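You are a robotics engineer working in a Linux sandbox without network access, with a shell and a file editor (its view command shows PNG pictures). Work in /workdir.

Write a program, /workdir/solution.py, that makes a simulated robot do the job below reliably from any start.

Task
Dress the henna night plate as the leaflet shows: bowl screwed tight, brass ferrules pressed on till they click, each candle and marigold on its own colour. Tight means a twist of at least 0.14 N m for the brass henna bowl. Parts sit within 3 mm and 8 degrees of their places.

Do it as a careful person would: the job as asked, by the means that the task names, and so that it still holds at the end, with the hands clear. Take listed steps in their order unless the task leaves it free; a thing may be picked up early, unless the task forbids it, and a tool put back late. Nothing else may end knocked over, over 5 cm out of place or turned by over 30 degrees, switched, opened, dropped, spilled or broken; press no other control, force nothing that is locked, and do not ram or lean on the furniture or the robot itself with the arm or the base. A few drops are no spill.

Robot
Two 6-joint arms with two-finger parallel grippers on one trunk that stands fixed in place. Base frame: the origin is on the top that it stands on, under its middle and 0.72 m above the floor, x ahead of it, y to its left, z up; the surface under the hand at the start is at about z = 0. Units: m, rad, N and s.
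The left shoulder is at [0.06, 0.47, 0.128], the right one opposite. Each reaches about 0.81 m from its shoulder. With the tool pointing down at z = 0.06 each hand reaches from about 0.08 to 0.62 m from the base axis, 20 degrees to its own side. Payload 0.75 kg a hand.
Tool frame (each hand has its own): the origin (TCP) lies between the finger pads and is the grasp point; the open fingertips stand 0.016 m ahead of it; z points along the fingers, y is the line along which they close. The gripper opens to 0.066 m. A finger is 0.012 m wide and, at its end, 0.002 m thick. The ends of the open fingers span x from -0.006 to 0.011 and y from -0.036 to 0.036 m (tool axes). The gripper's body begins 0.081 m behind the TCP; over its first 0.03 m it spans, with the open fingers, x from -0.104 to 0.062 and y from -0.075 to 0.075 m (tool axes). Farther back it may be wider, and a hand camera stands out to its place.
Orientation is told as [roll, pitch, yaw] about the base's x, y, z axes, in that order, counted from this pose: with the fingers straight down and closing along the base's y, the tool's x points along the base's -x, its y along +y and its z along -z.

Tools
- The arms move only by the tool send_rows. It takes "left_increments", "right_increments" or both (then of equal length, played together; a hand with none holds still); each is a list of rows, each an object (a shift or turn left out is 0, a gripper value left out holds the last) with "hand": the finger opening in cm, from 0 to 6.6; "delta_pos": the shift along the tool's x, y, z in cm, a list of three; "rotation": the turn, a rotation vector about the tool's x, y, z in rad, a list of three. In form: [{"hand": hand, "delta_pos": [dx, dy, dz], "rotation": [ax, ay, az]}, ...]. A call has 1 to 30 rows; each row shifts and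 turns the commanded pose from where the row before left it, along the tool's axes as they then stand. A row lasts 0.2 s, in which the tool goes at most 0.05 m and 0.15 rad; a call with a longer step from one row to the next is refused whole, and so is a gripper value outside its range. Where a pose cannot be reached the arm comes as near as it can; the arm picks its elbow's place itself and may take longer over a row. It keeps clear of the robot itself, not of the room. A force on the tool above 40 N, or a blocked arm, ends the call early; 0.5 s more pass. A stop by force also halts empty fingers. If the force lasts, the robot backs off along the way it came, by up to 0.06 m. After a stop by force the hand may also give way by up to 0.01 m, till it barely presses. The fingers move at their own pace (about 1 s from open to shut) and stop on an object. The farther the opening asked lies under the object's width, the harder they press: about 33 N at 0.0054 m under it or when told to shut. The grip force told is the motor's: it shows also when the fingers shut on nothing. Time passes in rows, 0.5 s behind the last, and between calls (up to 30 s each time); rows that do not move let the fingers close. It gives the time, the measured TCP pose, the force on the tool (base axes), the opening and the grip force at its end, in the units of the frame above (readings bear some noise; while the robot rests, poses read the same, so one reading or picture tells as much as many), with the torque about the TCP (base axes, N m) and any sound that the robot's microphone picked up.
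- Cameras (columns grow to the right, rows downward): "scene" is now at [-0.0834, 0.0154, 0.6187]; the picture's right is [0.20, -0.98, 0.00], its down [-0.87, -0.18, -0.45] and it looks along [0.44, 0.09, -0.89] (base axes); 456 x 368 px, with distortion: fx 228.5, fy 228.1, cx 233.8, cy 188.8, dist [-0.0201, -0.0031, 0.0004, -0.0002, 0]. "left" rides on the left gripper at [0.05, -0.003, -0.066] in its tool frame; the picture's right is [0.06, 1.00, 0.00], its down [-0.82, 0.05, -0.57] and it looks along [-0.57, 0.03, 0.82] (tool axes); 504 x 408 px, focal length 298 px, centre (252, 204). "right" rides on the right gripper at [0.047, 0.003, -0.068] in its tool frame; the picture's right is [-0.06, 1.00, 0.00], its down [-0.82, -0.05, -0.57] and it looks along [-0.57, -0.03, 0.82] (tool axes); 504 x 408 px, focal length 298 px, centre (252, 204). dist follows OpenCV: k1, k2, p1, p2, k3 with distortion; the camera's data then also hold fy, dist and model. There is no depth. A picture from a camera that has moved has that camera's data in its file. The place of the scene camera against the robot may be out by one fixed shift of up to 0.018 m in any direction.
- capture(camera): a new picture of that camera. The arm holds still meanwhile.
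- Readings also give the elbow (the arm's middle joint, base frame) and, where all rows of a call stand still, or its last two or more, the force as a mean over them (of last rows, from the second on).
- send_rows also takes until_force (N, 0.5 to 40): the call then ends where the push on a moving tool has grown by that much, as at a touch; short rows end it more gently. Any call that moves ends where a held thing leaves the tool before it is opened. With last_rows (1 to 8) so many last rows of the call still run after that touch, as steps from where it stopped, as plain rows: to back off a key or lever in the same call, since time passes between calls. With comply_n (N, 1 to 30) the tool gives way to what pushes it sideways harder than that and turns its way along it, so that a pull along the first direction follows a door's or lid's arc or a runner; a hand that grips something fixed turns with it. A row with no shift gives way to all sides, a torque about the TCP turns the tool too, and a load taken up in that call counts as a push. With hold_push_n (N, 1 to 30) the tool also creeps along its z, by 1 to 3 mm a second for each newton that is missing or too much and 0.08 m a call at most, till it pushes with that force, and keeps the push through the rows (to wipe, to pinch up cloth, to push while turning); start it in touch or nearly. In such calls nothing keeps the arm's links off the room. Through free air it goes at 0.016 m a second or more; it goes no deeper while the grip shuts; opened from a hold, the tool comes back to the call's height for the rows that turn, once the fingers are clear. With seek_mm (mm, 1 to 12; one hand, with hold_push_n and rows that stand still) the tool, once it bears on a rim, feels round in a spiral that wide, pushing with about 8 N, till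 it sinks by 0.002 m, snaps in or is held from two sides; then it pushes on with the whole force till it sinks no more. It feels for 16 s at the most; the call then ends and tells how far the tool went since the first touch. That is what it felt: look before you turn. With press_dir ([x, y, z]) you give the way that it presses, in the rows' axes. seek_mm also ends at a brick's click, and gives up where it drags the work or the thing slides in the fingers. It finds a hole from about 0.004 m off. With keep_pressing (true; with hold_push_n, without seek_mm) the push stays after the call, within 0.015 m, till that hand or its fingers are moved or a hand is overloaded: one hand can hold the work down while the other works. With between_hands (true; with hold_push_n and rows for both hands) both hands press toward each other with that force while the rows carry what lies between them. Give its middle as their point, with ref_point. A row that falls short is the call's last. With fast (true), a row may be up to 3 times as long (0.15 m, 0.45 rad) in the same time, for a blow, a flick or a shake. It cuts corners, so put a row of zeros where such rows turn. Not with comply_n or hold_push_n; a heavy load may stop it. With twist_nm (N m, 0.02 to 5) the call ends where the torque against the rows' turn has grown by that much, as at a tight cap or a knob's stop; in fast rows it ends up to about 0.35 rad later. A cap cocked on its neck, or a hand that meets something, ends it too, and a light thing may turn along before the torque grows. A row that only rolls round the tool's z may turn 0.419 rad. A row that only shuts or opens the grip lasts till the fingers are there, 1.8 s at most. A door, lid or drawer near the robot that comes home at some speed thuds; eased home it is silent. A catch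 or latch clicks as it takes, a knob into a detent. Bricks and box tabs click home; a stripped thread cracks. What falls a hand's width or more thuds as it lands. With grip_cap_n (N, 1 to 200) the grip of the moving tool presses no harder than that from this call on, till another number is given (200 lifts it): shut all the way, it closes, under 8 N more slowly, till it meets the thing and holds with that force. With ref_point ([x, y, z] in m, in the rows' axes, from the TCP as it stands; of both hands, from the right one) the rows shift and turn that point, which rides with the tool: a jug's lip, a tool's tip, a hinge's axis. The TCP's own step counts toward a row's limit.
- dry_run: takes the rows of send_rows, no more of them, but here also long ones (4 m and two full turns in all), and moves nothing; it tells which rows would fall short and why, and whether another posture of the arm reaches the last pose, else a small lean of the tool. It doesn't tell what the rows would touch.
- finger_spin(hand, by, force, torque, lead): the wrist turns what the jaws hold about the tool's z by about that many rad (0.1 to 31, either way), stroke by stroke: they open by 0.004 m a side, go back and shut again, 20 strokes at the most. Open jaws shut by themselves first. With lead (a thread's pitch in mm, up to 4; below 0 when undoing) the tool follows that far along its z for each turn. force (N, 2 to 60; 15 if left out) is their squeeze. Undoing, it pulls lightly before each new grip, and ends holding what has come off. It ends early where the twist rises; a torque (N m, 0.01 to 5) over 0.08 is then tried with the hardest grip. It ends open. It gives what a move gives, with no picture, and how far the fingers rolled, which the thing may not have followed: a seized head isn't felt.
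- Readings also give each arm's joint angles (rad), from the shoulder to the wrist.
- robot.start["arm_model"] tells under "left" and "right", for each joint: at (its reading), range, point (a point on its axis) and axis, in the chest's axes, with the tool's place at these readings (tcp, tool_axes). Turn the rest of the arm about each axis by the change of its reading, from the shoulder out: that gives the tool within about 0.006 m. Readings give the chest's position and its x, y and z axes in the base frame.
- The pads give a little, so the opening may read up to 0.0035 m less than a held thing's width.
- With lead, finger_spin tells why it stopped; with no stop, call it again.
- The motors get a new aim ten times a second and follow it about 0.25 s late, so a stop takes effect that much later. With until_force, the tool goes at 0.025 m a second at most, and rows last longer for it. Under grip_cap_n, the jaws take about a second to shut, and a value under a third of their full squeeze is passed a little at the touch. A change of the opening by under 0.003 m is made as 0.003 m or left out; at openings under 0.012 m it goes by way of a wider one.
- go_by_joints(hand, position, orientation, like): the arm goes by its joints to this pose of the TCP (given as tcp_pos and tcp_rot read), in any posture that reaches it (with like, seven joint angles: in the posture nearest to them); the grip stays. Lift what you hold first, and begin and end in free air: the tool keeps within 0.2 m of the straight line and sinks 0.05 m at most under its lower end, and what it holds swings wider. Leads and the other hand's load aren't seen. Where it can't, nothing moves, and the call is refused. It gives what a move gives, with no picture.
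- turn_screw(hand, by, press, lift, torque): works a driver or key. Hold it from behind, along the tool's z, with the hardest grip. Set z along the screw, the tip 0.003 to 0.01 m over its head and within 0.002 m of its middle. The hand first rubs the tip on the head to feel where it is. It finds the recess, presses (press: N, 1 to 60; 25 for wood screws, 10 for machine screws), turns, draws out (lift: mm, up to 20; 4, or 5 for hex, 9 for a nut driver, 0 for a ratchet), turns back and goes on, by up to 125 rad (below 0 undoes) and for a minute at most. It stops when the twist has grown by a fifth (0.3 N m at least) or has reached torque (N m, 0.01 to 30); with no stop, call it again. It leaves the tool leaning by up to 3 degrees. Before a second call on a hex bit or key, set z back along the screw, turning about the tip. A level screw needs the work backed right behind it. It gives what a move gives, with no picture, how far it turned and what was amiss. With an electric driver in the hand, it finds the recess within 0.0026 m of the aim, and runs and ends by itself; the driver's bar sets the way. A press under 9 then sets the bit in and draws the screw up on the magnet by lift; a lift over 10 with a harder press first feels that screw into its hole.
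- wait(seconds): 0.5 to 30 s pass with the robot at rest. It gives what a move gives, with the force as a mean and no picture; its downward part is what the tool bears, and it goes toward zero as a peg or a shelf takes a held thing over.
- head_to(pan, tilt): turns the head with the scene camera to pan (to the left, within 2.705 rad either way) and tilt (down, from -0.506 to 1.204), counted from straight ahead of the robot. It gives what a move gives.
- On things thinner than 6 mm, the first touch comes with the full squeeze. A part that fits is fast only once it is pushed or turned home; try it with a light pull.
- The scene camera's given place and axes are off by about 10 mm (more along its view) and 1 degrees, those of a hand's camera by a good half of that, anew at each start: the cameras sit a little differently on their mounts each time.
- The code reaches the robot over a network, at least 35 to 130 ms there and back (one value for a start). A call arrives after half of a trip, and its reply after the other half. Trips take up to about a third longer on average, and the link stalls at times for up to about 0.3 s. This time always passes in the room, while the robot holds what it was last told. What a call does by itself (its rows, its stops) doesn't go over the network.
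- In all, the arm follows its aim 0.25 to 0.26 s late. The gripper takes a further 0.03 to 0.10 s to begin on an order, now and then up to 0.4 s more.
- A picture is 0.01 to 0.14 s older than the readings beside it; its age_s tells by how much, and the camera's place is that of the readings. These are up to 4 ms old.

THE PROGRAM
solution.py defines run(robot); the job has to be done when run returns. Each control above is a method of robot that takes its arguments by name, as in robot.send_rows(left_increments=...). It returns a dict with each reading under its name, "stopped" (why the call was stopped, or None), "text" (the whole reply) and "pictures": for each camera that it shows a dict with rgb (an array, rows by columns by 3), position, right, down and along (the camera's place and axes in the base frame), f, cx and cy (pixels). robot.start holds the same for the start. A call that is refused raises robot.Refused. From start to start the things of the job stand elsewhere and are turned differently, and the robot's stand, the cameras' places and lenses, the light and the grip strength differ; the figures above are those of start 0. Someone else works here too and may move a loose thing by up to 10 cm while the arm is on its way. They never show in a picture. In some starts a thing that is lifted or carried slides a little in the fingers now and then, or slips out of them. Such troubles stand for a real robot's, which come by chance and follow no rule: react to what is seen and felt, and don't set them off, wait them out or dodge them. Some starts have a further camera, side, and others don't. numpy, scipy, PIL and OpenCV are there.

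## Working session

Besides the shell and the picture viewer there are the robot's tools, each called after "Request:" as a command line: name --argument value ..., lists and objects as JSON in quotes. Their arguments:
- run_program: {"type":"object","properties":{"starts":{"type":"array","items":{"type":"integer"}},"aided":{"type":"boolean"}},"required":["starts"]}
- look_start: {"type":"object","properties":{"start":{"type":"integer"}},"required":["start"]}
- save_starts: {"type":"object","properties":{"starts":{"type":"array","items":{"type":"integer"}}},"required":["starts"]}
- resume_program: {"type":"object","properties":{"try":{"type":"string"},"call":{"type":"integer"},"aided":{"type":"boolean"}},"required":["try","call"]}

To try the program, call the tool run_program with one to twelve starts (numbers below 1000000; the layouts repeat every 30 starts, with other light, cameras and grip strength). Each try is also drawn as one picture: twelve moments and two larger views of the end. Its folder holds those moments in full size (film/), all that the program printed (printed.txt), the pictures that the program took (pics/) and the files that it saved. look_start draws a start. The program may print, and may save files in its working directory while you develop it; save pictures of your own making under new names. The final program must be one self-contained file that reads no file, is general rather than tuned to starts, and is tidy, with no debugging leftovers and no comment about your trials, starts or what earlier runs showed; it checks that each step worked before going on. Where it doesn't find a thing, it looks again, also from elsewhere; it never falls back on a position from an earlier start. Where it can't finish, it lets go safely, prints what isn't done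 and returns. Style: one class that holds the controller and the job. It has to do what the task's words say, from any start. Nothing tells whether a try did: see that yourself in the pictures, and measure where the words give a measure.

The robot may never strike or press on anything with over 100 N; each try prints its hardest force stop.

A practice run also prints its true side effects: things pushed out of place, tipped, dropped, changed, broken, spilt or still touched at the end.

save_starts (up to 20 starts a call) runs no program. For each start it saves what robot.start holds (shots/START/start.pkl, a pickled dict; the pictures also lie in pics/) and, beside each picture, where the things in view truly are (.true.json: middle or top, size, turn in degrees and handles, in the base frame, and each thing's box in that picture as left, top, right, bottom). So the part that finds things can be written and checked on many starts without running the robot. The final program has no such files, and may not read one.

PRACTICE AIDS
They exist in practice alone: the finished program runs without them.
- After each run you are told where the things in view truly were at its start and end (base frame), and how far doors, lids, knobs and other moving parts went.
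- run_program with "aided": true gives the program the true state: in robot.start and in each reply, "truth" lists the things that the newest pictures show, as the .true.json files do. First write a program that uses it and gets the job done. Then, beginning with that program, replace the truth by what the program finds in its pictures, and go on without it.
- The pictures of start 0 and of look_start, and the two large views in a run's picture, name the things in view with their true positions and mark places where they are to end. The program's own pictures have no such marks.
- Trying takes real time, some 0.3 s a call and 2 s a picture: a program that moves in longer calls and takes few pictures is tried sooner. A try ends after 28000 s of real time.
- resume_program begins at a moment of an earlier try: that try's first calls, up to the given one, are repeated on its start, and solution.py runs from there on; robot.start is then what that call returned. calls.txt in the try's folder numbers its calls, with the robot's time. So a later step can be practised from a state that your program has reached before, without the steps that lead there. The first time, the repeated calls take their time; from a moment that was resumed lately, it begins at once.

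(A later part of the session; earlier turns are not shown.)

```bash
cd /workdir && cat dev/src/22_part.py dev/src/24_find.py dev/src/30_room.py
```

```text
    # ------------------------------------------------------------------ a part in a picture

    def bare(self, kind, pose):
        """The part's profile without what is sunk into a block, a socket or a ferrule."""
        profile, foot = SHAPES[kind].profile, pose[:3, 3]
        sunk = 0.0
        if kind in MOUTH_HEIGHT and pose[2, 2] > 0.97:
            if np.linalg.norm(carry(self.plate, FLOWERS)[:, :2] - foot[:2], axis=1).min() < 0.005:
                sunk = FACE_HEIGHT + MOUTH_HEIGHT[kind] - foot[2]
            elif kind == "candle" and self.on_block(foot):
                sunk = BLOCK_HEIGHT - foot[2]
        return np.maximum(profile, [0, np.clip(sunk, 0, profile[2, 1] - 1e-4)])

    def on_block(self, at):
        return any(np.abs(at - block)[:2].max() < BLOCK_SIZE / 2 for block in self.blocks)

    def draw(self, view, kind, pose):
        """An image that holds, where the part would show, the number of its piece plus one."""
        profile = self.bare(kind, pose)
        rings = self.project(view, carry(pose, profile[:, None, :1] * RING + profile[:, None, 1:] * UP))
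        rings = (16 * np.clip(rings, -2000, 2000)).astype(np.int32)
        eye = (view.pose[:3, 3] - pose[:3, 3]) @ pose[:3, 2]
        image = np.zeros(view.value.shape, np.uint8)
        for i in np.argsort(-np.abs((profile[1:, 1] + profile[:-1, 1]) / 2 - eye), kind="stable"):
            cv2.fillConvexPoly(image, cv2.convexHull(rings[i:i + 2].reshape(-1, 2)), int(i) + 1, shift=4)
        return image

    def match(self, view, part, pose):
        """The telling area in which the part would show, and how much of it has the right colours (both in pixels)."""
        image = self.draw(view, part.kind, pose)
        x, y, width, height = cv2.boundingRect(image)
        box = np.s_[y:y + height, x:x + width]
        pieces, area, right = image[box], 0, 0.0
        colours = np.array([None] + self.colours_of(part))
        for colour in set(colours[1:]):
            shown = (colours == colour)[pieces] & self.telling(view, colour)[box]
            area, right = area + shown.sum(), right + self.coloured(view, colour)[box][shown].sum()
        return area, right

    @staticmethod
    def colours_of(part):
        form = SHAPES[part.kind]
        return [form.painted.get(i, part.colour) for i in range(len(form.profile) - 1)]

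    def outline(self, view, kind, pose):
        """Points of the part's outline in its own frame, and their outward normals in the picture."""
        profile = self.bare(kind, pose)
        eye = carry(inverse(pose), view.pose[:3, 3])
        (radii, heights), (widen, rise) = profile[:-1].T, np.diff(profile, axis=0).T
        ring = circle(64)
        facing = rise[:, None] * (ring @ eye - radii[:, None]) - (widen * (eye[2] - heights))[:, None]
        i, k = np.nonzero(facing[:-1] * facing[1:] < 0)
        points, tangents = [ring[k] * radii[i + 1, None] + UP * heights[i + 1, None]], [np.cross(UP, ring[k])]
        for i in np.flatnonzero(rise > 0):
            cosine = (radii[i] + widen[i] / rise[i] * (eye[2] - heights[i])) / (np.hypot(*eye[:2]) + 1e-9)
            count = int(np.hypot(widen[i], rise[i]) / 0.0013) + 1
            for sign in (-1, 1) if abs(cosine) < 1 else ():
                out = rz(np.arctan2(eye[1], eye[0]) + sign * np.arccos(cosine))[:, 0]
                along = widen[i] * out + rise[i] * UP
                points.append(radii[i] * out + heights[i] * UP + (np.arange(count)[:, None] + 0.5) / count * along)
                tangents.append(np.tile(unit(along), (count, 1)))
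        points, tangents = np.concatenate(points), np.concatenate(tangents)
        pixels = self.project(view, carry(pose, points))
        normals = (self.project(view, carry(pose, points + 1e-5 * tangents)) - pixels)[:, ::-1] * [1, -1]
        normals /= np.linalg.norm(normals, axis=1, keepdims=True) + 1e-12
        inside = self.sample(self.draw(view, kind, pose) > 0, pixels + np.array([-2, 2])[:, None, None] * normals) > 0.5
        keep = inside[0] != inside[1]
        return points[keep], (normals * np.where(inside[0], 1, -1)[:, None])[keep]

    def edges(self, view, pose, points, normals, inside, reach):
        """Search along the normals for where the image `inside` falls off.

        Returns the points that are in sight, their normals, the pixels found and how clear each edge is.
        """
        if not len(points):
            return points, normals, normals, np.zeros(0)
        steps = np.arange(-reach - 3, reach + 3.1, 0.5)
        lines = self.project(view, carry(pose, points))[:, None] + steps[:, None] * normals[:, None]
        rgb, window = self.sample(view.rgb, lines), np.lib.stride_tricks.sliding_window_view
        drop = window(self.sample(inside, lines), 13, axis=1) @ np.r_[[0.2] * 5, 0, 0, 0, [-0.2] * 5]
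        slope = np.linalg.norm(rgb[:, 2:] - rgb[:, :-2], axis=2)[:, 4:-4]
        strength = np.sqrt(slope[:, 1:-1]) * (0.25 + np.clip(drop, -0.24, 1)) * np.exp(-0.5 * (steps[6:-6] / reach) ** 2)
        peaks = (slope[:, 1:-1] >= slope[:, 2:]) & (slope[:, 1:-1] > slope[:, :-2])
        i, k = np.arange(len(points)), (strength * peaks).argmax(1)
        a, b, c = (slope[i, k + d] for d in range(3))
        found = lines[i, k + 6] + 0.25 * np.clip((c - a) / (2 * b - a - c + 1e-6), -1, 1)[:, None] * normals
        clear = np.minimum(b / 15, 1) * np.clip(0.3 + 0.9 * drop[i, k], 0, 1) * peaks[i, k]
        seen = window(self.sample(view.free, lines), 13, axis=1)[i, k].min(1) > 0.9
        return points[seen], normals[seen], found[seen], clear[seen]

    def part_edges(self, view, part, pose, reach):
        """The edges of a part. From above, the bowl's wall mirrors the table, but the inside of its rim is clear."""
        top, found = carry(pose, SHAPES[part.kind].length * UP), []
        steep = unit(view.pose[:3, 3] - top) @ pose[:3, 2] if part.kind == "bowl" else 0.0
        if steep > 0.2:
            pixels = self.project(view, carry(pose, BOWL_RIM))
            normals = (np.roll(pixels, 1, 0) - np.roll(pixels, -1, 0))[:, ::-1] * [1, -1]
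            normals /= np.linalg.norm(normals, axis=1, keepdims=True) + 1e-12
            found.append(self.edges(view, pose, BOWL_RIM, normals, -1.5 * np.log(view.value + 5), reach))
        if steep < 0.75:
            inside = sum(self.coloured(view, colour) for colour in set(self.colours_of(part)) - {"henna"})
            found.append(self.edges(view, pose, *self.outline(view, part.kind, pose), inside, reach))
        return [np.concatenate(columns) for columns in zip(*found)]

    def fit_part(self, views, part, pose, prior, reaches=(8, 4, 2, 1.5)):
        """Move the part's outline onto its edges in the pictures.

        `prior` gives, for a pose, what else is known as misses in standard deviations. Returns the pose and the
        share of the visible outline that lies on an edge.
        """
        for reach in reaches:
            found = [(view, *self.part_edges(view, part, pose, reach)) for view in views]

            def misses(x):
                moved = nudged(pose, np.r_[x, 0])
                return np.concatenate([((self.project(view, carry(moved, points)) - pixels) * normals).sum(1)
                                       for view, points, normals, pixels, _ in found])

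            weights = np.concatenate([item[4] for item in found])
            step = np.zeros(5)
            for _ in range(2):
                trust = np.sqrt(weights / (1 + (misses(step) / (0.35 * reach)) ** 2)) / 1.5
                step = fit(lambda x: np.r_[trust * misses(x), prior(nudged(pose, np.r_[x, 0]))], [0.01] * 3 + [0.3] * 2, 2)
            on_edge = ((np.abs(misses(step)) < 1.2) * weights).sum() / (len(weights) + 10)
            pose = nudged(pose, np.r_[step, 0])
        return pose, on_edge

    @staticmethod
    def lowest(kind, pose):
        """Height of the part's lowest point."""
        radii, heights = SHAPES[kind].profile.T
        return pose[2, 3] + (heights * pose[2, 2] - radii * np.hypot(*pose[:2, 2])).min()

    @staticmethod
    def middle(kind, pose):
        return pose[:3, 3] + SHAPES[kind].heart * pose[:3, 2]

    def resting(self, kind, at, tilt=0.0, heading=0.0):
        """The pose of a part that rests over the point `at`, its top tilted towards the heading."""
        pose = frame(at, rz(heading) @ ry(tilt))
        pose[:3, 3] -= SHAPES[kind].heart * pose[:3, 2]
        return shifted(pose, (at[2] - self.lowest(kind, pose)) * UP)

    # ------------------------------------------------------------------ finding things

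    def telling(self, view, colour):
        """Mask of the pixels in which this colour would betray a part: not the fingers, the leaflet or like paint."""
        if colour not in view.telling:
            known = np.zeros(view.value.shape, np.uint8)
            if self.leaflet is not None and colour != "henna":
                corners = [[0, y, z] for y in np.linspace(-0.5, 0.5, 8) for z in np.linspace(0.04, 1, 6)]
                self.paint(known, view, carry(self.leaflet, np.array(corners) * (0, *LEAFLET_SIZE)))
            for place, painted in zip(FLOWERS, FLOWER_COLOURS):
                if painted in ALIKE[colour]:
                    self.paint(known, view, carry(self.plate, place + 0.022 * RING))
                if painted in ("pink", "orange") and colour in ("brass", "orange"):
                    self.paint(known, view, carry(self.plate, place + np.r_[0.009 * RING, 0.009 * RING + 0.018 * UP]))
            for a, b in zip(RING, np.roll(RING, 1, 0)) if colour in ("brass", "orange") else ():
                self.paint(known, view, carry(self.plate, np.array([r * p + z * UP for p in (a, b) for r, z in RIM])))
            view.telling[colour] = view.free & (known == 0)
        return view.telling[colour]

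    def mosaic(self, views, points, layers):
        """Sums over the pictures, at these points, of the images that `layers` gives for each."""
        total = 0
        for view in views:
            near = np.linalg.norm(points - view.pose[:3, 3], axis=-1) < 0.56
            total = total + self.sample(np.dstack(layers(view)), self.project(view, points)) * near[..., None]
        return np.moveaxis(total, -1, 0)

    def find_leaflet(self, views):
        """The leaflet's pose, from the printed plates on its white sheet."""
        rings = np.array([[[0, y + s * a * p[0], z + s * b * p[1]] for y, z, a, b in PRINTS for p in circle(8, 0.4)]
                          for s in (0.72, 1.22)])
        best, steps = np.array([0.5, 0.08, 0.0]), np.array([0.008, 0.008, 0.05])
        for counts in ((13, 32, 3), (3, 3, 3)):
            xs, ys, yaws = (b + s * np.arange(-n, n + 1) for b, s, n in zip(best, steps, counts))
            places = np.array([[x, y, 0] for x in xs for y in ys])
            scores = []
            for yaw in yaws:
                points = places[:, None] + (rings @ (rz(yaw) @ ry(LEAFLET_LEAN)).T)[:, None]
                colour, seen = self.mosaic(views, points, lambda v: [np.minimum(v.saturation, 0.55) * v.free, v.free])
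                mean = colour / (seen + 1e-3)
                scores.append(((mean[0] - mean[1]) * np.minimum(seen.min(0), 2)).mean(1))
            i, k = np.unravel_index(np.argmax(scores), np.shape(scores))
            best, steps = np.r_[places[k, :2], yaws[i]], steps / 3
        return frame([*best[:2], 0], rz(best[2]) @ ry(LEAFLET_LEAN)) if np.max(scores) > 0.2 else None

    def find_blocks(self, views):
        """The middles of the two wooden blocks, from their edges against the paler table."""
        colour, seen = self.mosaic(views, TABLE + BLOCK_HEIGHT * UP, lambda v: [np.minimum(v.saturation, 0.5) * v.free, v.free])
        mean, half = colour / (seen + 1e-3), round(BLOCK_SIZE / CELL / 2)
        sides = []
        for axis, size in ((0, (2 * half - 3, 3)), (1, (3, 2 * half - 3))):
            strip = cv2.blur(mean, size)
            sides += [np.roll(strip, s * (half - 2), axis) - np.roll(strip, s * (half + 4), axis) for s in (-1, 1)]
        score = np.sort(np.clip(sides, -0.1, 0.25), 0)[:3].mean(0) + 0.2 * np.mean(sides, 0)
        score[(np.linalg.norm(TABLE - self.plate[:3, 3], axis=2) < PLATE_RADIUS + 0.04) | (TABLE[..., 0] > 0.5)
              | (cv2.erode(seen, np.ones((2 * half, 2 * half))) < 0.5)] = 0
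        blocks = []
        while len(blocks) < 2 and score.max() > 0.08:
            blocks.append(TABLE.reshape(-1, 3)[score.argmax()])
            score[np.abs(TABLE - blocks[-1]).max(2) < BLOCK_SIZE] = 0
        return blocks

    def spots(self, views, part, near=None, within=0.0):
        """Points of the table over which the pictures agree on a patch of the part's colours, likeliest first."""
        form, colours = SHAPES[part.kind], set(self.colours_of(part))

        def layers(view):
            telling = self.telling(view, part.colour)
            return [sum(self.coloured(view, colour) for colour in these) * telling
                    for these in (colours, colours - {"stem"})] + [telling]

        size = 2 * round(0.75 * form.radius / CELL) + 1
        disc = cv2.getStructuringElement(cv2.MORPH_ELLIPSE, (size, size)).astype(np.float32)
        found = []
        for height in (form.heart, form.radius) if part.kind == "candle" else (form.heart,):
            every, own, seen = (cv2.filter2D(x, -1, disc / disc.sum()) for x in self.mosaic(views, TABLE + height * UP, layers))
            share = cv2.GaussianBlur(np.minimum(every, 4 * own) / (seen + 0.3), (0, 0), 1.0)
            peak = (share > 0.3) & (share >= cv2.dilate(share, np.ones((7, 7))))
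            if near is not None:
                peak &= np.linalg.norm((TABLE - near)[..., :2], axis=2) < within
            found += zip(share[peak], TABLE[peak])
        return [at for _, at in sorted(found, key=lambda item: -item[0])]

    def floor(self, kind, at):
        """Height of what a part rests on at this point."""
        if np.linalg.norm(at[:2] - self.plate[:2, 3]) < PLATE_RADIUS - 0.01:
            return FACE_HEIGHT
        return BLOCK_HEIGHT if kind != "candle" and self.on_block(at) else 0.0

    def recognise(self, views, part, at):
        """The pose near `at` in which the part fits the pictures best, and how well it does (0 to 1)."""
        form = SHAPES[part.kind]
        at = np.r_[at[:2], self.floor(part.kind, at)]
        standing = self.resting(part.kind, at)

        def worth(view):
            ahead = (at - view.pose[:3, 3]) @ view.pose[:3, 2] > 0.05
            return self.match(view, part, standing)[0] if ahead else 0

        views = [view for area, view in sorted(zip(map(worth, views), views), key=lambda item: -item[0]) if area > 60]
        views = [view for view in views if view.side == views[0].side][:3]
        if not views:
            return standing, 0.0

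        def gain(pose):
            return sum(2 * right - area for area, right in (self.match(view, part, pose) for view in views))

        fits = []
        for tilt in form.rests:
            lying = 0.1 < tilt < 3.1
            guesses = [self.resting(part.kind, at, tilt, heading) for heading in np.arange(12 if lying else 1) * np.pi / 6]

            def prior(pose):
                leaning = np.arccos(np.clip(pose[2, 2], -1, 1)) - tilt if lying else pose[:2, 2]
                loose = lying and part.kind == "marigold"
                return np.r_[(self.lowest(part.kind, pose) - at[2]) / 0.002, leaning / (0.1 if loose else 0.015)]

            for guess in sorted(guesses, key=gain)[-3 if part.kind == "ferrule" else -1:]:
                pose, on_edge = self.fit_part(views, part, guess, prior, (12, 6, 3, 1.5))
                area, right = np.sum([self.match(view, part, pose) for view in views], 0)
                fits.append((2 * right - area + (on_edge + (0 if tilt else 0.05)) * area, pose, on_edge * right / (area + 1)))
        _, pose, quality = max(fits, key=lambda item: item[0])
        return pose, quality

    def openness(self, view, pose):
        """Evidence that a ferrule's wide mouth is at its top (above 0) rather than at its foot (below 0)."""
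        length = SHAPES["ferrule"].length
        top = (view.pose[:3, 3] - pose[:3, 3]) @ pose[:3, 2] > length / 2
        end, sign = pose[:3, 3] + top * length * pose[:3, 2], 1 if top else -1
        offset = view.pose[:3, 3] - end
        across = 0.018 * view.focal * sign * (offset @ pose[:3, 2]) / (offset @ offset)
        pixels = self.project(view, end + np.array([0.0015, 0.0062, 0.012])[:, None, None] * (RING @ pose[:3, :3].T))
        if across < 9 or self.sample(view.free, pixels).mean() < 0.9:
            return 0.0
        middle, between, rim = np.log(np.median(self.sample(view.value, pixels), axis=1) + 5)
        return sign * np.clip((rim - between) - (between - middle), -0.6, 0.6) * min(across / 20, 1)

    # ------------------------------------------------------------------ keeping clear

    def body(self, side, q, opening=OPEN, load=None):
        """Balls (x, y, z, radius) that fill the arm and what it holds."""
        arm = self.arm[side]
        tool, elbow, wrist, _ = self.chain(side, q + arm.offset)
        fingers = [FINGER * [1, s, 1, 1] + [0, s * opening / 2, 0, 0] for s in (-1, 1)]
        balls = np.concatenate(fingers + [GRIPPER] + ([] if load is None else [load]))
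        forearm = [np.r_[wrist + s * (elbow - wrist), 0.04] for s in np.linspace(0, 1, 7)]
        crank = np.r_[SHOULDER[side] + rz(HANDED[side] * q[0]) @ ry(q[1]) @ (UPPER_ARM * UP), 0.04]
        balls = np.concatenate([np.c_[carry(tool, balls[:, :3]), balls[:, 3]], forearm, [crank]])
        return np.c_[carry(arm.base, balls[:, :3]), balls[:, 3]]

    @staticmethod
    def part_balls(kind, pose):
        """Balls that fill a part."""
        balls = np.array(PART_BALLS[kind]) / 1000
        return np.c_[carry(pose, balls[:, :3]), balls[:, 3]]

    def room(self, side, without=None, alone=False):
        """What this arm has to keep clear of: rings (x, y, radius, half width, top), boxes and balls."""
        rings, boxes = list(FIXED_RINGS), list(FIXED_BOXES) + list(self.boxes.values())
        if self.plate is not None:
            rings.append((*self.plate[:2, 3], PLATE_RADIUS - 0.005, 0.006, RIM_HEIGHT))
            rings += [(*place[:2], 0, 0.007, RIM_HEIGHT) for place in carry(self.plate, FLOWERS[::2])]
        other = OTHER[side]
        balls = [MAST] + ([] if alone else [self.body(other, self.joints(other))])
        balls += [self.part_balls(part.kind, part.pose) for part in self.parts
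                  if part.pose is not None and part is not without and part is not self.arm[side].held]
        return SimpleNamespace(rings=np.array(rings), boxes=[(inverse(pose), half) for pose, half in boxes],
                               balls=np.concatenate(balls))

    @staticmethod
    def gaps(room, balls):
        """Each ball's distance from the nearest thing in the room, the table left aside."""
        def outside(overs):
            return np.linalg.norm(np.maximum(overs, 0), axis=-1) + np.minimum(overs.max(-1), 0)

        points, rings = balls[:, None, :3], room.rings
        across = np.abs(np.linalg.norm(points[..., :2] - rings[:, :2], axis=2) - rings[:, 2]) - rings[:, 3]
        gap = outside(np.stack([across, points[..., 2] - rings[:, 4]], -1)).min(1)
        gap = np.minimum(gap, (np.linalg.norm(points - room.balls[:, :3], axis=2) - room.balls[:, 3]).min(1))
        for into, half in room.boxes:
            gap = np.minimum(gap, outside(np.abs(carry(into, balls[:, :3])) - half))
        return gap - balls[:, 3]

    def clearances(self, room, side, q, opening=OPEN, load=None):
        """The arm's distance from the things in the room, and from the table."""
        balls = self.body(side, q, opening, load)
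        return np.array([self.gaps(room, balls).min(), (balls[:, 2] - balls[:, 3]).min()])

    def route(self, side, goal, opening, load=None):
        """Corners, in joint space, of a free way from here to the goal. The margins taper towards its ends."""
        room, start = self.room(side), self.joints(side)
        ends = [self.clearances(room, side, q, opening, load) - 0.003 for q in (start, goal)]
        tips = [self.tool(side, q)[:3, 3] for q in (start, goal)]

        def free(a, b):
            steps = int(np.abs((b - a) * [0.6, 0.6, 0.5, 0.25, 0.25, 0.12]).sum() / 0.02) + 2
            for s in sorted(np.linspace(0, 1, steps + 1)[1:], key=lambda s: abs(s - 0.5)):
                q = a + s * (b - a)
                tip = self.tool(side, q)[:3, 3]
                need = np.min([[0.02, 0.055]] + [end + [0.15, 0.3] * np.linalg.norm(tip - at, keepdims=True)
                                                 for end, at in zip(ends, tips)], 0)
                if np.any(self.clearances(room, side, q, opening, load) < need):
                    return False
            return True

        def raised(q, height):
            pose = self.tool(side, q)
            inward = unit((SHOULDER[side] - pose[:3, 3]) * [1, 1, 0])
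            tries = (self.solve(side, shifted(pose, height * UP + pull * inward)) for pull in (0, 0.02, 0.05, 0.1, -0.05))
            return next((x for x in tries if x is not None), q)

        if free(start, goal):
            return [start, goal]
        for height in (0.025, 0.05, 0.1, 0.16):
            a, b = (raised(q, max(height + max(t[2] for t in tips) - tip[2], 0)) for q, tip in zip((start, goal), tips))
            if not (free(start, a) and free(b, goal)):
                continue
            if free(a, b):
                return [start, a, b, goal]
            for x, y in ((0.28, 0.3), (0.28, 0.15), (0.33, 0.0)):
                via = self.solve(side, frame([x, -HANDED[side] * y, 0.1 + height], tool_axes(HANDED[side] * 0.7)))
                for roll in () if via is None else (a[5], b[5], (a[5] + b[5]) / 2):
                    via[5] = roll
                    if free(a, via) and free(via, b):
                        return [start, a, via, b, goal]
        raise NoWay("no free way for the arm")

    def travel(self, side, goal):
        """Take the arm round everything to the joint angles `goal`."""
        held = self.arm[side].held
        load = None if held is None else self.part_balls(held.kind, held.in_hand)
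        corners = self.route(side, goal, self.reply[side + "_opening"], load)
        pace = 0.04 if held is None else 0.022
        self.follow(side, [q for a, b in zip(corners, corners[1:]) for q in self.swing_path(side, a, b, pace)])

    def park(self, side):
        rest = self.solve(side, frame([0.28, -HANDED[side] * 0.42, 0.24], tool_axes(0.0)))
        if np.abs(self.joints(side) - rest).max() > 0.1:
            self.travel(side, rest)

    def aim(self, side, target, axes, distance, sight=(-0.33, 0.0, 0.94)):
        """The tool's pose that shows the target, from that far off, below the fingers in the picture."""
        return frame(target - axes @ (distance * np.array(sight) + self.arm[side].mount[:3, 3]), axes)

    def viewpoints(self, side, target, distance):
        """Free postures that show the target from that far off; steep views and short ways come first."""
        room, now, found = self.room(side), self.joints(side), []
        bearing = np.arctan2(*(target - SHOULDER[side])[1::-1])
        for yaw in bearing + np.linspace(-2.4, 2.4, 9):
            for lean in (-0.3, 0.0, 0.25, 0.5):
                q = self.solve(side, self.aim(side, target, tool_axes(yaw, lean), distance))
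                if q is not None and q[2] > 0.6 and self.clearances(room, side, q).min() > 0.015:
                    found.append((abs(lean + 0.1) + 0.15 * np.abs(q - now).sum(), q))
        return [q for _, q in sorted(found, key=lambda item: item[0])]
```

```bash
cd /workdir && cat dev/src/40_ready.py dev/src/44_survey.py dev/src/46_locate.py dev/src/50_plan.py dev/src/60_handle.py
```

```text
    # ------------------------------------------------------------------ getting ready

    def first_sight(self):
        """Find the plate before the arms are calibrated."""
        for side, x, y in (("left", 0.29, 0.06), ("right", 0.29, 0.04), ("left", 0.2, 0.16), ("right", 0.36, -0.04)):
            self.park(OTHER[side])
            self.travel(side, self.viewpoints(side, np.array([x, y, 0.0]), 0.36)[0])
            plate = self.see_plate(self.look(side), loose=True)
            if plate is not None:
                self.plate = self.levelled(plate)
                return
        raise Trouble("the plate is nowhere to be seen")

    def sight_plate(self, side, count=9):
        """Look at the plate in well spread postures; returns the sightings that `calibrate` takes."""
        self.park(OTHER[side])
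        room, postures = self.room(side), []
        for yaw in HANDED[side] * 0.9 + np.linspace(-2.2, 2.2, 7):
            for tilt in np.r_[0.45 * circle(8), [[0, 0, 0]]]:
                for distance in (0.22, 0.34):
                    axes = turn(tilt) @ tool_axes(yaw, -0.1)
                    q = self.solve(side, self.aim(side, self.plate[:3, 3], axes, distance))
                    if q is not None and q[2] > 0.6 and self.clearances(room, side, q).min() > 0.03:
                        postures.append(q)
        scaled = np.array(postures) * [2, 2, 2, 1.5, 1.5, 0.5]
        chosen = [int(np.argmax(scaled[:, 2]))]
        while len(chosen) < count:
            chosen.append(int(np.linalg.norm(scaled[:, None] - scaled[chosen], axis=2).min(1).argmax()))
        sightings = []
        for q in sorted((postures[i] for i in chosen), key=lambda q: q[5]):
            self.travel(side, q)
            view = self.look(side)
            plate = self.see_plate(view, loose=True)
            if plate is not None and view.dots >= 30:
                sightings.append((side, view.q, inverse(view.pose) @ plate))
        return sightings

    def get_ready(self):
        """Find the plate and calibrate both arms on it."""
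        for side in SIDES:
            self.jump(side, self.solve(side, frame([0.28, -HANDED[side] * 0.42, 0.24], tool_axes(0.0))))
        for _ in range(3):
            self.first_sight()
            sightings = self.sight_plate("left") + self.sight_plate("right")
            if min(sum(s[0] == side for s in sightings) for side in SIDES) >= 6 and self.calibrate(sightings).max() < 0.0015:
                return
        raise Trouble("the arms could not be calibrated on the plate")

    # ------------------------------------------------------------------ surveying the table

    def in_sight(self, side, q, points):
        """Which points the camera shows from near by, steeply and clear of the open fingers."""
        camera = self.tool(side, q) @ self.arm[side].mount
        offset = points - camera[:3, 3]
        seen, distance = offset @ camera[:3, :3], np.linalg.norm(offset, axis=1)
        u, v = (seen[:, :2] / np.maximum(seen[:, 2:], 1e-3)).T
        return ((np.abs(u) < 0.75) & (np.abs(v) < 0.6) & ((v < -0.3) | (np.abs(u) < 0.28))
                & (distance < 0.48) & (-offset[:, 2] > 0.65 * distance))

    def sweep(self, side, points, distance, most):
        """Pictures that show as many as may be of these points twice."""
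        self.park(OTHER[side])
        self.open(side, OPEN)
        room, postures = self.room(side), []
        for target in self.random.choice(points, 500):
            axes = tool_axes(self.random.uniform(-np.pi, np.pi), self.random.uniform(-0.45, 0.35))
            q = self.solve(side, self.aim(side, target, axes, distance))
            if q is not None and q[2] > 0.6 and self.clearances(room, side, q).min() > 0.025:
                postures.append(q)
        shows = np.array([self.in_sight(side, q, points) for q in postures]).reshape(-1, len(points))
        eyes = np.array([carry(self.tool(side, q), self.arm[side].mount[:3, 3]) for q in postures])
        need, chosen = np.full(len(points), 2), []
        while len(chosen) < most and len(postures) and (shows @ need**2).max() > 0.02 * len(points):
            best = (shows @ need**2).argmax()
            chosen.append(postures[best])
            need = np.maximum(need - shows[best], 0)
            shows[np.linalg.norm(eyes - eyes[best], axis=1) < 0.2 * distance] = False
        return self.visit(side, sorted(chosen, key=lambda q: q[5]))

    def visit(self, side, postures):
        """A picture in each of these postures that the arm can get to."""
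        views = []
        for q in postures:
            try:
                self.travel(side, q)
            except NoWay:
                continue
            views.append(self.look(side))
        return views

    def sweep_table(self):
        """Pictures of the whole work place, each arm taking its own half."""
        points = TABLE[10:-20:8, 22:-18:8].reshape(-1, 3)
        for base in [np.zeros(3), *SHOULDER.values()]:
            points = points[np.linalg.norm((points - base)[:, :2], axis=1) > (0.12 if base.any() else 0.06)]
        return [view for side in SIDES
                for view in self.sweep(side, points[HANDED[side] * (points[:, 1] - 0.05) < 0.02], 0.35, 8)]

    def assign(self, views, parts, near=None, within=0.0):
        """Give each of these like parts the pose of one that the pictures show and that isn't accounted for."""
        kind, found = parts[0].kind, []
        others = [self.middle(p.kind, p.pose) for p in self.parts if p.pose is not None and not any(p is x for x in parts)]
        spots = [at for at in self.spots(views, parts[0], near, within)
                 if all(np.linalg.norm((at - other)[:2]) > 0.012 for other in others)]
        for pose, quality in sorted((self.recognise(views, parts[0], at) for at in spots[:len(parts) + 6]), key=lambda f: -f[1]):
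            middle = self.middle(kind, pose)
            if quality > SURE[kind] and all(np.linalg.norm(middle - other) > 0.016 for other in others):
                found.append(pose)
                others.append(middle)
        for part, pose in zip(parts, found + [None] * len(parts)):
            part.pose = pose

    def survey(self):
        """Find the leaflet, the blocks and the parts; what doesn't show is looked for again from elsewhere."""
        self.parts = [SimpleNamespace(kind=kind, colour=colour, pose=None, in_hand=None, place=None)
                      for kind, colour, count in PARTS for _ in range(count)]
        views = []
        for _ in range(3):
            views += self.sweep_table()
            self.leaflet, self.blocks = self.find_leaflet(views), self.find_blocks(views)
            for kind, colour, _ in PARTS:
                self.assign(views, [p for p in self.parts if (p.kind, p.colour) == (kind, colour)])
            if self.leaflet is not None and len(self.blocks) == 2 and all(p.pose is not None for p in self.parts):
                break
        if self.leaflet is not None:
            width, height = LEAFLET_SIZE
            self.boxes["leaflet"] = (self.leaflet @ frame([0.1, 0, height / 2]), np.array([0.1, width / 2, height / 2]) + 0.004)
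        del self.boxes["table"]
        for i, block in enumerate(self.blocks):
            self.boxes[i] = (frame(block), np.array([BLOCK_SIZE / 2 + 0.003, BLOCK_SIZE / 2 + 0.003, BLOCK_HEIGHT]))

    # ------------------------------------------------------------------ finding one part again

    @staticmethod
    def nearer(at):
        return min(SIDES, key=lambda side: np.linalg.norm(at - SHOULDER[side]))

    def close_views(self, side, part):
        """Slanting pictures of a part from near by and from two sides; those of a ferrule look into its ends."""
        self.park(OTHER[side])
        self.open(side, OPEN)
        middle, views = self.middle(part.kind, part.pose), []
        postures = self.viewpoints(side, middle, 0.17) + self.viewpoints(side, middle, 0.23)
        eyes = np.array([carry(self.tool(side, q), self.arm[side].mount[:3, 3]) for q in postures]).reshape(-1, 3)
        distances = np.linalg.norm(eyes - middle, axis=1)
        ways = (eyes - middle) / distances[:, None]
        worth = 0.8 * np.minimum(np.hypot(*ways.T[:2]), 0.55) - 3 * distances
        if part.kind == "ferrule":
            worth += np.abs(ways @ part.pose[:3, 2])
        while len(views) < 2 and np.isfinite(worth).any():
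            best = np.argmax(worth - 0.07 * np.abs(np.array(postures) - self.joints(side)).sum(1))
            seen = self.visit(side, [postures[best]])
            worth[np.linalg.norm(ways - ways[best], axis=1) < (0.5 if seen else 0.01)] = -np.inf
            views += seen
        return views

    def inspect(self, part):
        """Measure a loose part from near by; False if it isn't there."""
        at = self.middle(part.kind, part.pose)
        views = self.close_views(self.nearer(at), part)
        pose, quality = self.recognise(views, part, at)
        self.say("inspect", part.kind, part.colour, at, "->", self.middle(part.kind, pose), pose[:3, 2], "q %.2f" % quality, self.true(part.kind, at))
        if quality < SURE[part.kind]:
            self.assign(views, [part], at, 0.12)
            return False
        part.pose = pose
        if part.kind == "ferrule":
            evidence = [self.openness(view, pose) for view in views]
            self.say("openness", np.round(evidence, 2))
            if sum(evidence) < 0:
                part.pose = pose @ frame(SHAPES["ferrule"].length * UP, DOWN)
        return True

    def locate(self, part):
        """Make sure of a loose part's pose. One that has gone is looked for round about, then all over the table."""
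        last = None if part.pose is None else self.middle(part.kind, part.pose)
        for attempt in range(5):
            if part.pose is None and last is not None and attempt < 2:
                points = TABLE[::5, ::5].reshape(-1, 3)
                views = self.sweep(self.nearer(last), points[np.linalg.norm((points - last)[:, :2], axis=1) < 0.14], 0.28, 4)
                self.assign(views, [part], last, 0.2)
            if part.pose is None:
                self.assign(self.sweep_table(), [part])
            if part.pose is not None and self.inspect(part):
                return
        raise Trouble(f"the {part.colour} {part.kind} is nowhere to be seen")

    # ------------------------------------------------------------------ choosing grips

    @staticmethod
    def grasp(kind, pose, spin, angle):
        """The tool's pose for a grip on the part, `spin` round its axis and leaning by `angle` degrees against it."""
        axis = pose[:3, 2]
        upright = abs(axis[2]) > 0.995
        own = (np.eye(3) if axis[2] > 0 else DOWN) if upright else rz(np.arctan2(axis[1], axis[0])) @ ry(np.arccos(axis[2]))
        axes = own @ tool_axes(spin, np.radians(angle))
        return frame(pose[:3, 3] + SHAPES[kind].grip * axis - axes @ PINCH[kind], axes)

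    def backed_off(self, side, tool, way, distance):
        """Joint angles with the tool moved that far along `way`, or as far as the arm's reach allows."""
        inward = unit((SHOULDER[side] - tool[:3, 3]) * [1, 1, 0])
        tries = (self.solve(side, shifted(tool, share * distance * way + pull * inward))
                 for share, pull in ((1, 0), (0.8, 0), (0.7, 0.004)))
        return next((q for q in tries if q is not None and q[2] > 0.47), None)

    def grasp_cost(self, room, side, kind, tool):
        """How awkward a grip is; None if the hand can't get there and away again."""
        lean, cant = np.arccos(-tool[2, 2]), abs(tool[2, 1])
        q = self.solve(side, tool) if lean < 0.96 and cant < 0.4 else None
        if q is None or abs(q[5]) > 2.8:
            return None
        back, above = self.backed_off(side, tool, -tool[:3, 2], 0.045), self.backed_off(side, tool, UP, 0.04)
        if back is None or above is None or max(np.abs(x - q).max() for x in (back, above)) > 0.6:
            return None
        gap, height = self.clearances(room, side, q, SPAN[kind])
        if gap < 0.001 or height < 0.001:
            return None
        gap = min(gap, *(self.clearances(room, side, x, SPAN[kind])[0] for x in (back, above)))
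        if gap < 0.001:
            return None
        return (0.25 * lean**2 + 2 * cant + 0.6 * max(1 - gap / 0.015, 0) ** 2 + 1.5 * max(0.85 - q[2], 0)
                + max(0.55 - q[4], 0) + 0.01 * q[5] ** 2 + 0.03 * q[3] ** 2)

    def holds(self, rooms, kind, pose, angles=ANGLES):
        """For each (side, angle) that can take the part at this pose, the least cost and its spin."""
        found = {}
        lying = abs(pose[2, 2]) < 0.995
        spins = np.add.outer([0, np.pi], [0, -0.18, 0.18, -0.36, 0.36]).ravel() if lying else np.arange(24) * np.pi / 12
        for side, room in rooms.items():
            for angle in angles if np.linalg.norm((pose[:3, 3] - SHOULDER[side])[:2]) < 0.78 else ():
                for spin in spins:
                    best = found.get((side, angle), (np.inf,))[0]
                    if lying and 2 * abs(np.sin(spin)) >= best:
                        continue
                    cost = self.grasp_cost(room, side, kind, self.grasp(kind, pose, spin, angle))
                    if cost is not None and cost < best:
                        found[side, angle] = (cost, spin)
        return found

    def free_spots(self, room, near, count=5):
        """Open places on the table for putting a part down, the handiest for both arms first."""
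        points = TABLE[45:150:4, 45:230:4].reshape(-1, 3)
        gaps = self.gaps(room, np.c_[points + 0.012 * UP, np.zeros(len(points))])
        reach = np.array([np.linalg.norm((points - shoulder)[:, :2], axis=1) for shoulder in SHOULDER.values()])
        score = (np.minimum(gaps, 0.07) - 0.2 * np.maximum(reach.max(0) - 0.58, 0) - 0.4 * np.maximum(reach.min(0) - 0.48, 0)
                 - 0.03 * np.linalg.norm(points - near, axis=1) - np.maximum(0.15 - np.linalg.norm(points, axis=1), 0))
        score[(gaps < 0.035) | (np.linalg.norm(points - self.plate[:3, 3], axis=1) < PLATE_RADIUS)] = -np.inf
        spots = []
        while len(spots) < count and score.max() > -np.inf:
            spots.append(points[score.argmax()])
            score[np.linalg.norm(points - spots[-1], axis=1) < 0.09] = -np.inf
        return spots

    def plan(self, part, seat):
        """The first move of the cheapest way to get a part to its seat, by way of the table if need be.

        Returns the side, the angle, the spin of the grip, and the pose on the table to go to (None for the seat).
        """
        kind = part.kind
        rooms = {side: self.room(side, part, alone=True) for side in SIDES}
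        start = self.holds(rooms, kind, part.pose)
        onward = {hold: (cost + FITTING[kind][hold[1]], None)
                  for hold, (cost, _) in self.holds(rooms, kind, seat, FITTING[kind]).items()}

        def best():
            return min(((start[hold][0] + onward[hold][0], hold) for hold in start if hold in onward), default=(np.inf, None))

        spots, stops = self.free_spots(rooms["left"], part.pose[:3, 3]), []
        for tilt, headings, good in ((0, 1, 1.5), (LYING[kind], 8, 3.0)):
            if best()[0] < good:
                break
            poses = [self.resting(kind, at, np.radians(tilt), h * np.pi / 4) for at in spots for h in range(headings)]
            risk = 2.0 if kind == "marigold" and not tilt else 1.0
            stops += [(pose, risk, self.holds(rooms, kind, pose)) for pose in poses]
            for pose, risk, there in stops * 3:
                rest = min((there[hold][0] + onward[hold][0] for hold in there if hold in onward), default=np.inf)
                for hold, (cost, _) in there.items():
                    if cost + risk + rest < onward.get(hold, (np.inf,))[0]:
                        onward[hold] = (cost + risk + rest, pose)
        cost, hold = best()
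        if hold is None:
            raise Trouble(f"no grip gets the {kind} to its place")
        return SimpleNamespace(side=hold[0], angle=hold[1], spin=start[hold][1], stop=onward[hold][1], cost=cost)

    # ------------------------------------------------------------------ picking up and putting down

    def refit(self, view, part, pose, prior):
        """The better of a near and a wide search for the part's edges about this pose."""
        return max((self.fit_part([view], part, pose, prior, reaches) for reaches in ((3, 2, 1.5), (14, 8, 4, 2, 1.5))),
                   key=lambda found: found[1])

    def see_standing(self, view, part, shift=0.003, lean=0.04):
        """Correct the pose of a part that has stayed about where it was; raises Trouble if it isn't there."""
        old, middle = part.pose, self.middle(part.kind, part.pose)
        pose, quality = self.refit(view, part, old, lambda p: np.r_[(self.middle(part.kind, p) - middle) / shift,
                                                                   (p[:3, 2] - old[:3, 2]) / lean])
        area, right = self.match(view, part, pose)
        self.say("standing", part.kind, np.round(1000 * (self.middle(part.kind, pose) - middle), 1), pose[:3, 2], "q %.2f col %.2f low %.4f" % (quality, right / (area + 1), self.lowest(part.kind, pose)))
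        if quality < HELD[part.kind]:
            raise Trouble(f"the {part.kind} isn't where it was")
        part.pose = pose

    def see_held(self, side, slack=1):
        """Measure how the part sits in the fingers; returns the picture. The pads leave it free only in their plane."""
        part, view = self.arm[side].held, self.look(side)
        old, point = part.in_hand, SHAPES[part.kind].grip * UP

        def prior(pose):
            new = inverse(view.tool) @ pose
            return np.r_[(carry(new, point) - carry(old, point)) / [0.003, 0.0003 * slack, 0.003],
                         (new[:3, 2] - old[:3, 2]) / [0.1, 0.01 * slack, 0.1]]

        part.pose, quality = self.refit(view, part, view.tool @ old, prior)
        part.in_hand = inverse(view.tool) @ part.pose
        self.say("held", part.kind, np.round(1000 * carry(part.in_hand, point), 1), np.round(part.in_hand[:3, 2], 3), "q %.2f" % quality, "op", view.opening)
        if quality < HELD[part.kind] or view.opening < WIDTH[part.kind][0]:
            raise Trouble(f"the {part.kind} isn't properly in the hand")
        return view

    def back_off(self, side, way, distance):
        q = self.backed_off(side, self.tool(side), way, distance)
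        if q is None:
            raise NoWay("the arm can't back off")
        self.slide(side, self.tool(side, q), 0.012)

    def pick(self, part, move):
        """Grip a part as planned and lift it."""
        side, kind = move.side, part.kind
        self.park(OTHER[side])
        tool = self.grasp(kind, part.pose, move.spin, move.angle)
        in_hand = inverse(tool) @ part.pose
        self.open(side, SPAN[kind])
        self.travel(side, self.backed_off(side, tool, -tool[:3, 2], 0.045))
        self.see_standing(self.look(side), part)
        tool = self.tool_for(in_hand, part.pose, tool)
        tool = shifted(tool, carry(part.pose, SHAPES[kind].grip * UP) - carry(tool, np.array(PINCH[kind])))
        self.slide(side, tool, 0.012)
        self.settle(side, tool, tries=2)
        self.state(side, "at")
        opening = self.grip(side, 0.0, SQUEEZE[kind])
        self.state(side, "shut")
        if not WIDTH[kind][0] < opening < WIDTH[kind][1]:
            raise Trouble(f"the fingers missed the {kind}")
        part.in_hand = inverse(self.tool(side)) @ part.pose
        part.in_hand[1, 3] -= carry(part.in_hand, SHAPES[kind].grip * UP)[1]
        self.arm[side].held = part
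        self.back_off(side, UP, 0.04 if kind == "candle" else 0.02)
        self.see_held(side, 4)

    @staticmethod
    def tool_for(in_hand, pose, like):
        """The tool's pose, turned as little as may be from `like`, that gives a held part this foot and axis."""
        axes = like[:3, :3]
        for _ in range(3):
            axes = turn(np.cross(axes @ in_hand[:3, 2], pose[:3, 2])) @ axes
        return frame(pose[:3, 3] - axes @ in_hand[:3, 3], axes)

    def bring_over(self, side, pose, height):
        """Carry the held part to that height over a pose, with the hand turned the handiest way."""
        part, room = self.arm[side].held, self.room(side, alone=True)
        tools = [pose @ frame(0, rz(spin)) @ inverse(part.in_hand) for spin in np.arange(72) * np.pi / 36]
        costs = [self.grasp_cost(room, side, part.kind, tool) for tool in tools]
        goals = [(cost, self.backed_off(side, tool, UP, height)) for cost, tool in zip(costs, tools) if cost is not None]
        goals = [(cost + 0.02 * np.abs(q - self.joints(side)).sum(), q) for cost, q in goals if q is not None]
        if not goals:
            raise NoWay(f"the {part.kind} can't be put there in this grip")
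        self.travel(side, min(goals, key=lambda goal: goal[0])[1])

    def lower(self, side, pose, pace=0.01, **options):
        """Move the held part straight to a pose; returns the tool's goal."""
        tool = self.tool_for(self.arm[side].held.in_hand, pose, self.tool(side))
        self.slide(side, tool, pace, **options)
        return tool

    def let_go(self, side):
        """Open the fingers and draw them back."""
        part = self.arm[side].held
        part.pose = self.tool(side) @ part.in_hand
        self.open(side, SPAN[part.kind])
        self.arm[side].held = None
        self.back_off(side, -self.tool(side)[:3, 2], 0.045)

    def set_down(self, side, pose):
        """Put the held part on the table."""
        part = self.arm[side].held
        self.bring_over(side, pose, 0.025)
        self.see_held(side)
        self.lower(side, shifted(pose, 0.005 * UP))
        self.state(side, "near")
        self.lower(side, shifted(pose, -0.003 * UP), 0.004, touching=True)
        self.state(side, "down")
        self.let_go(side)
```

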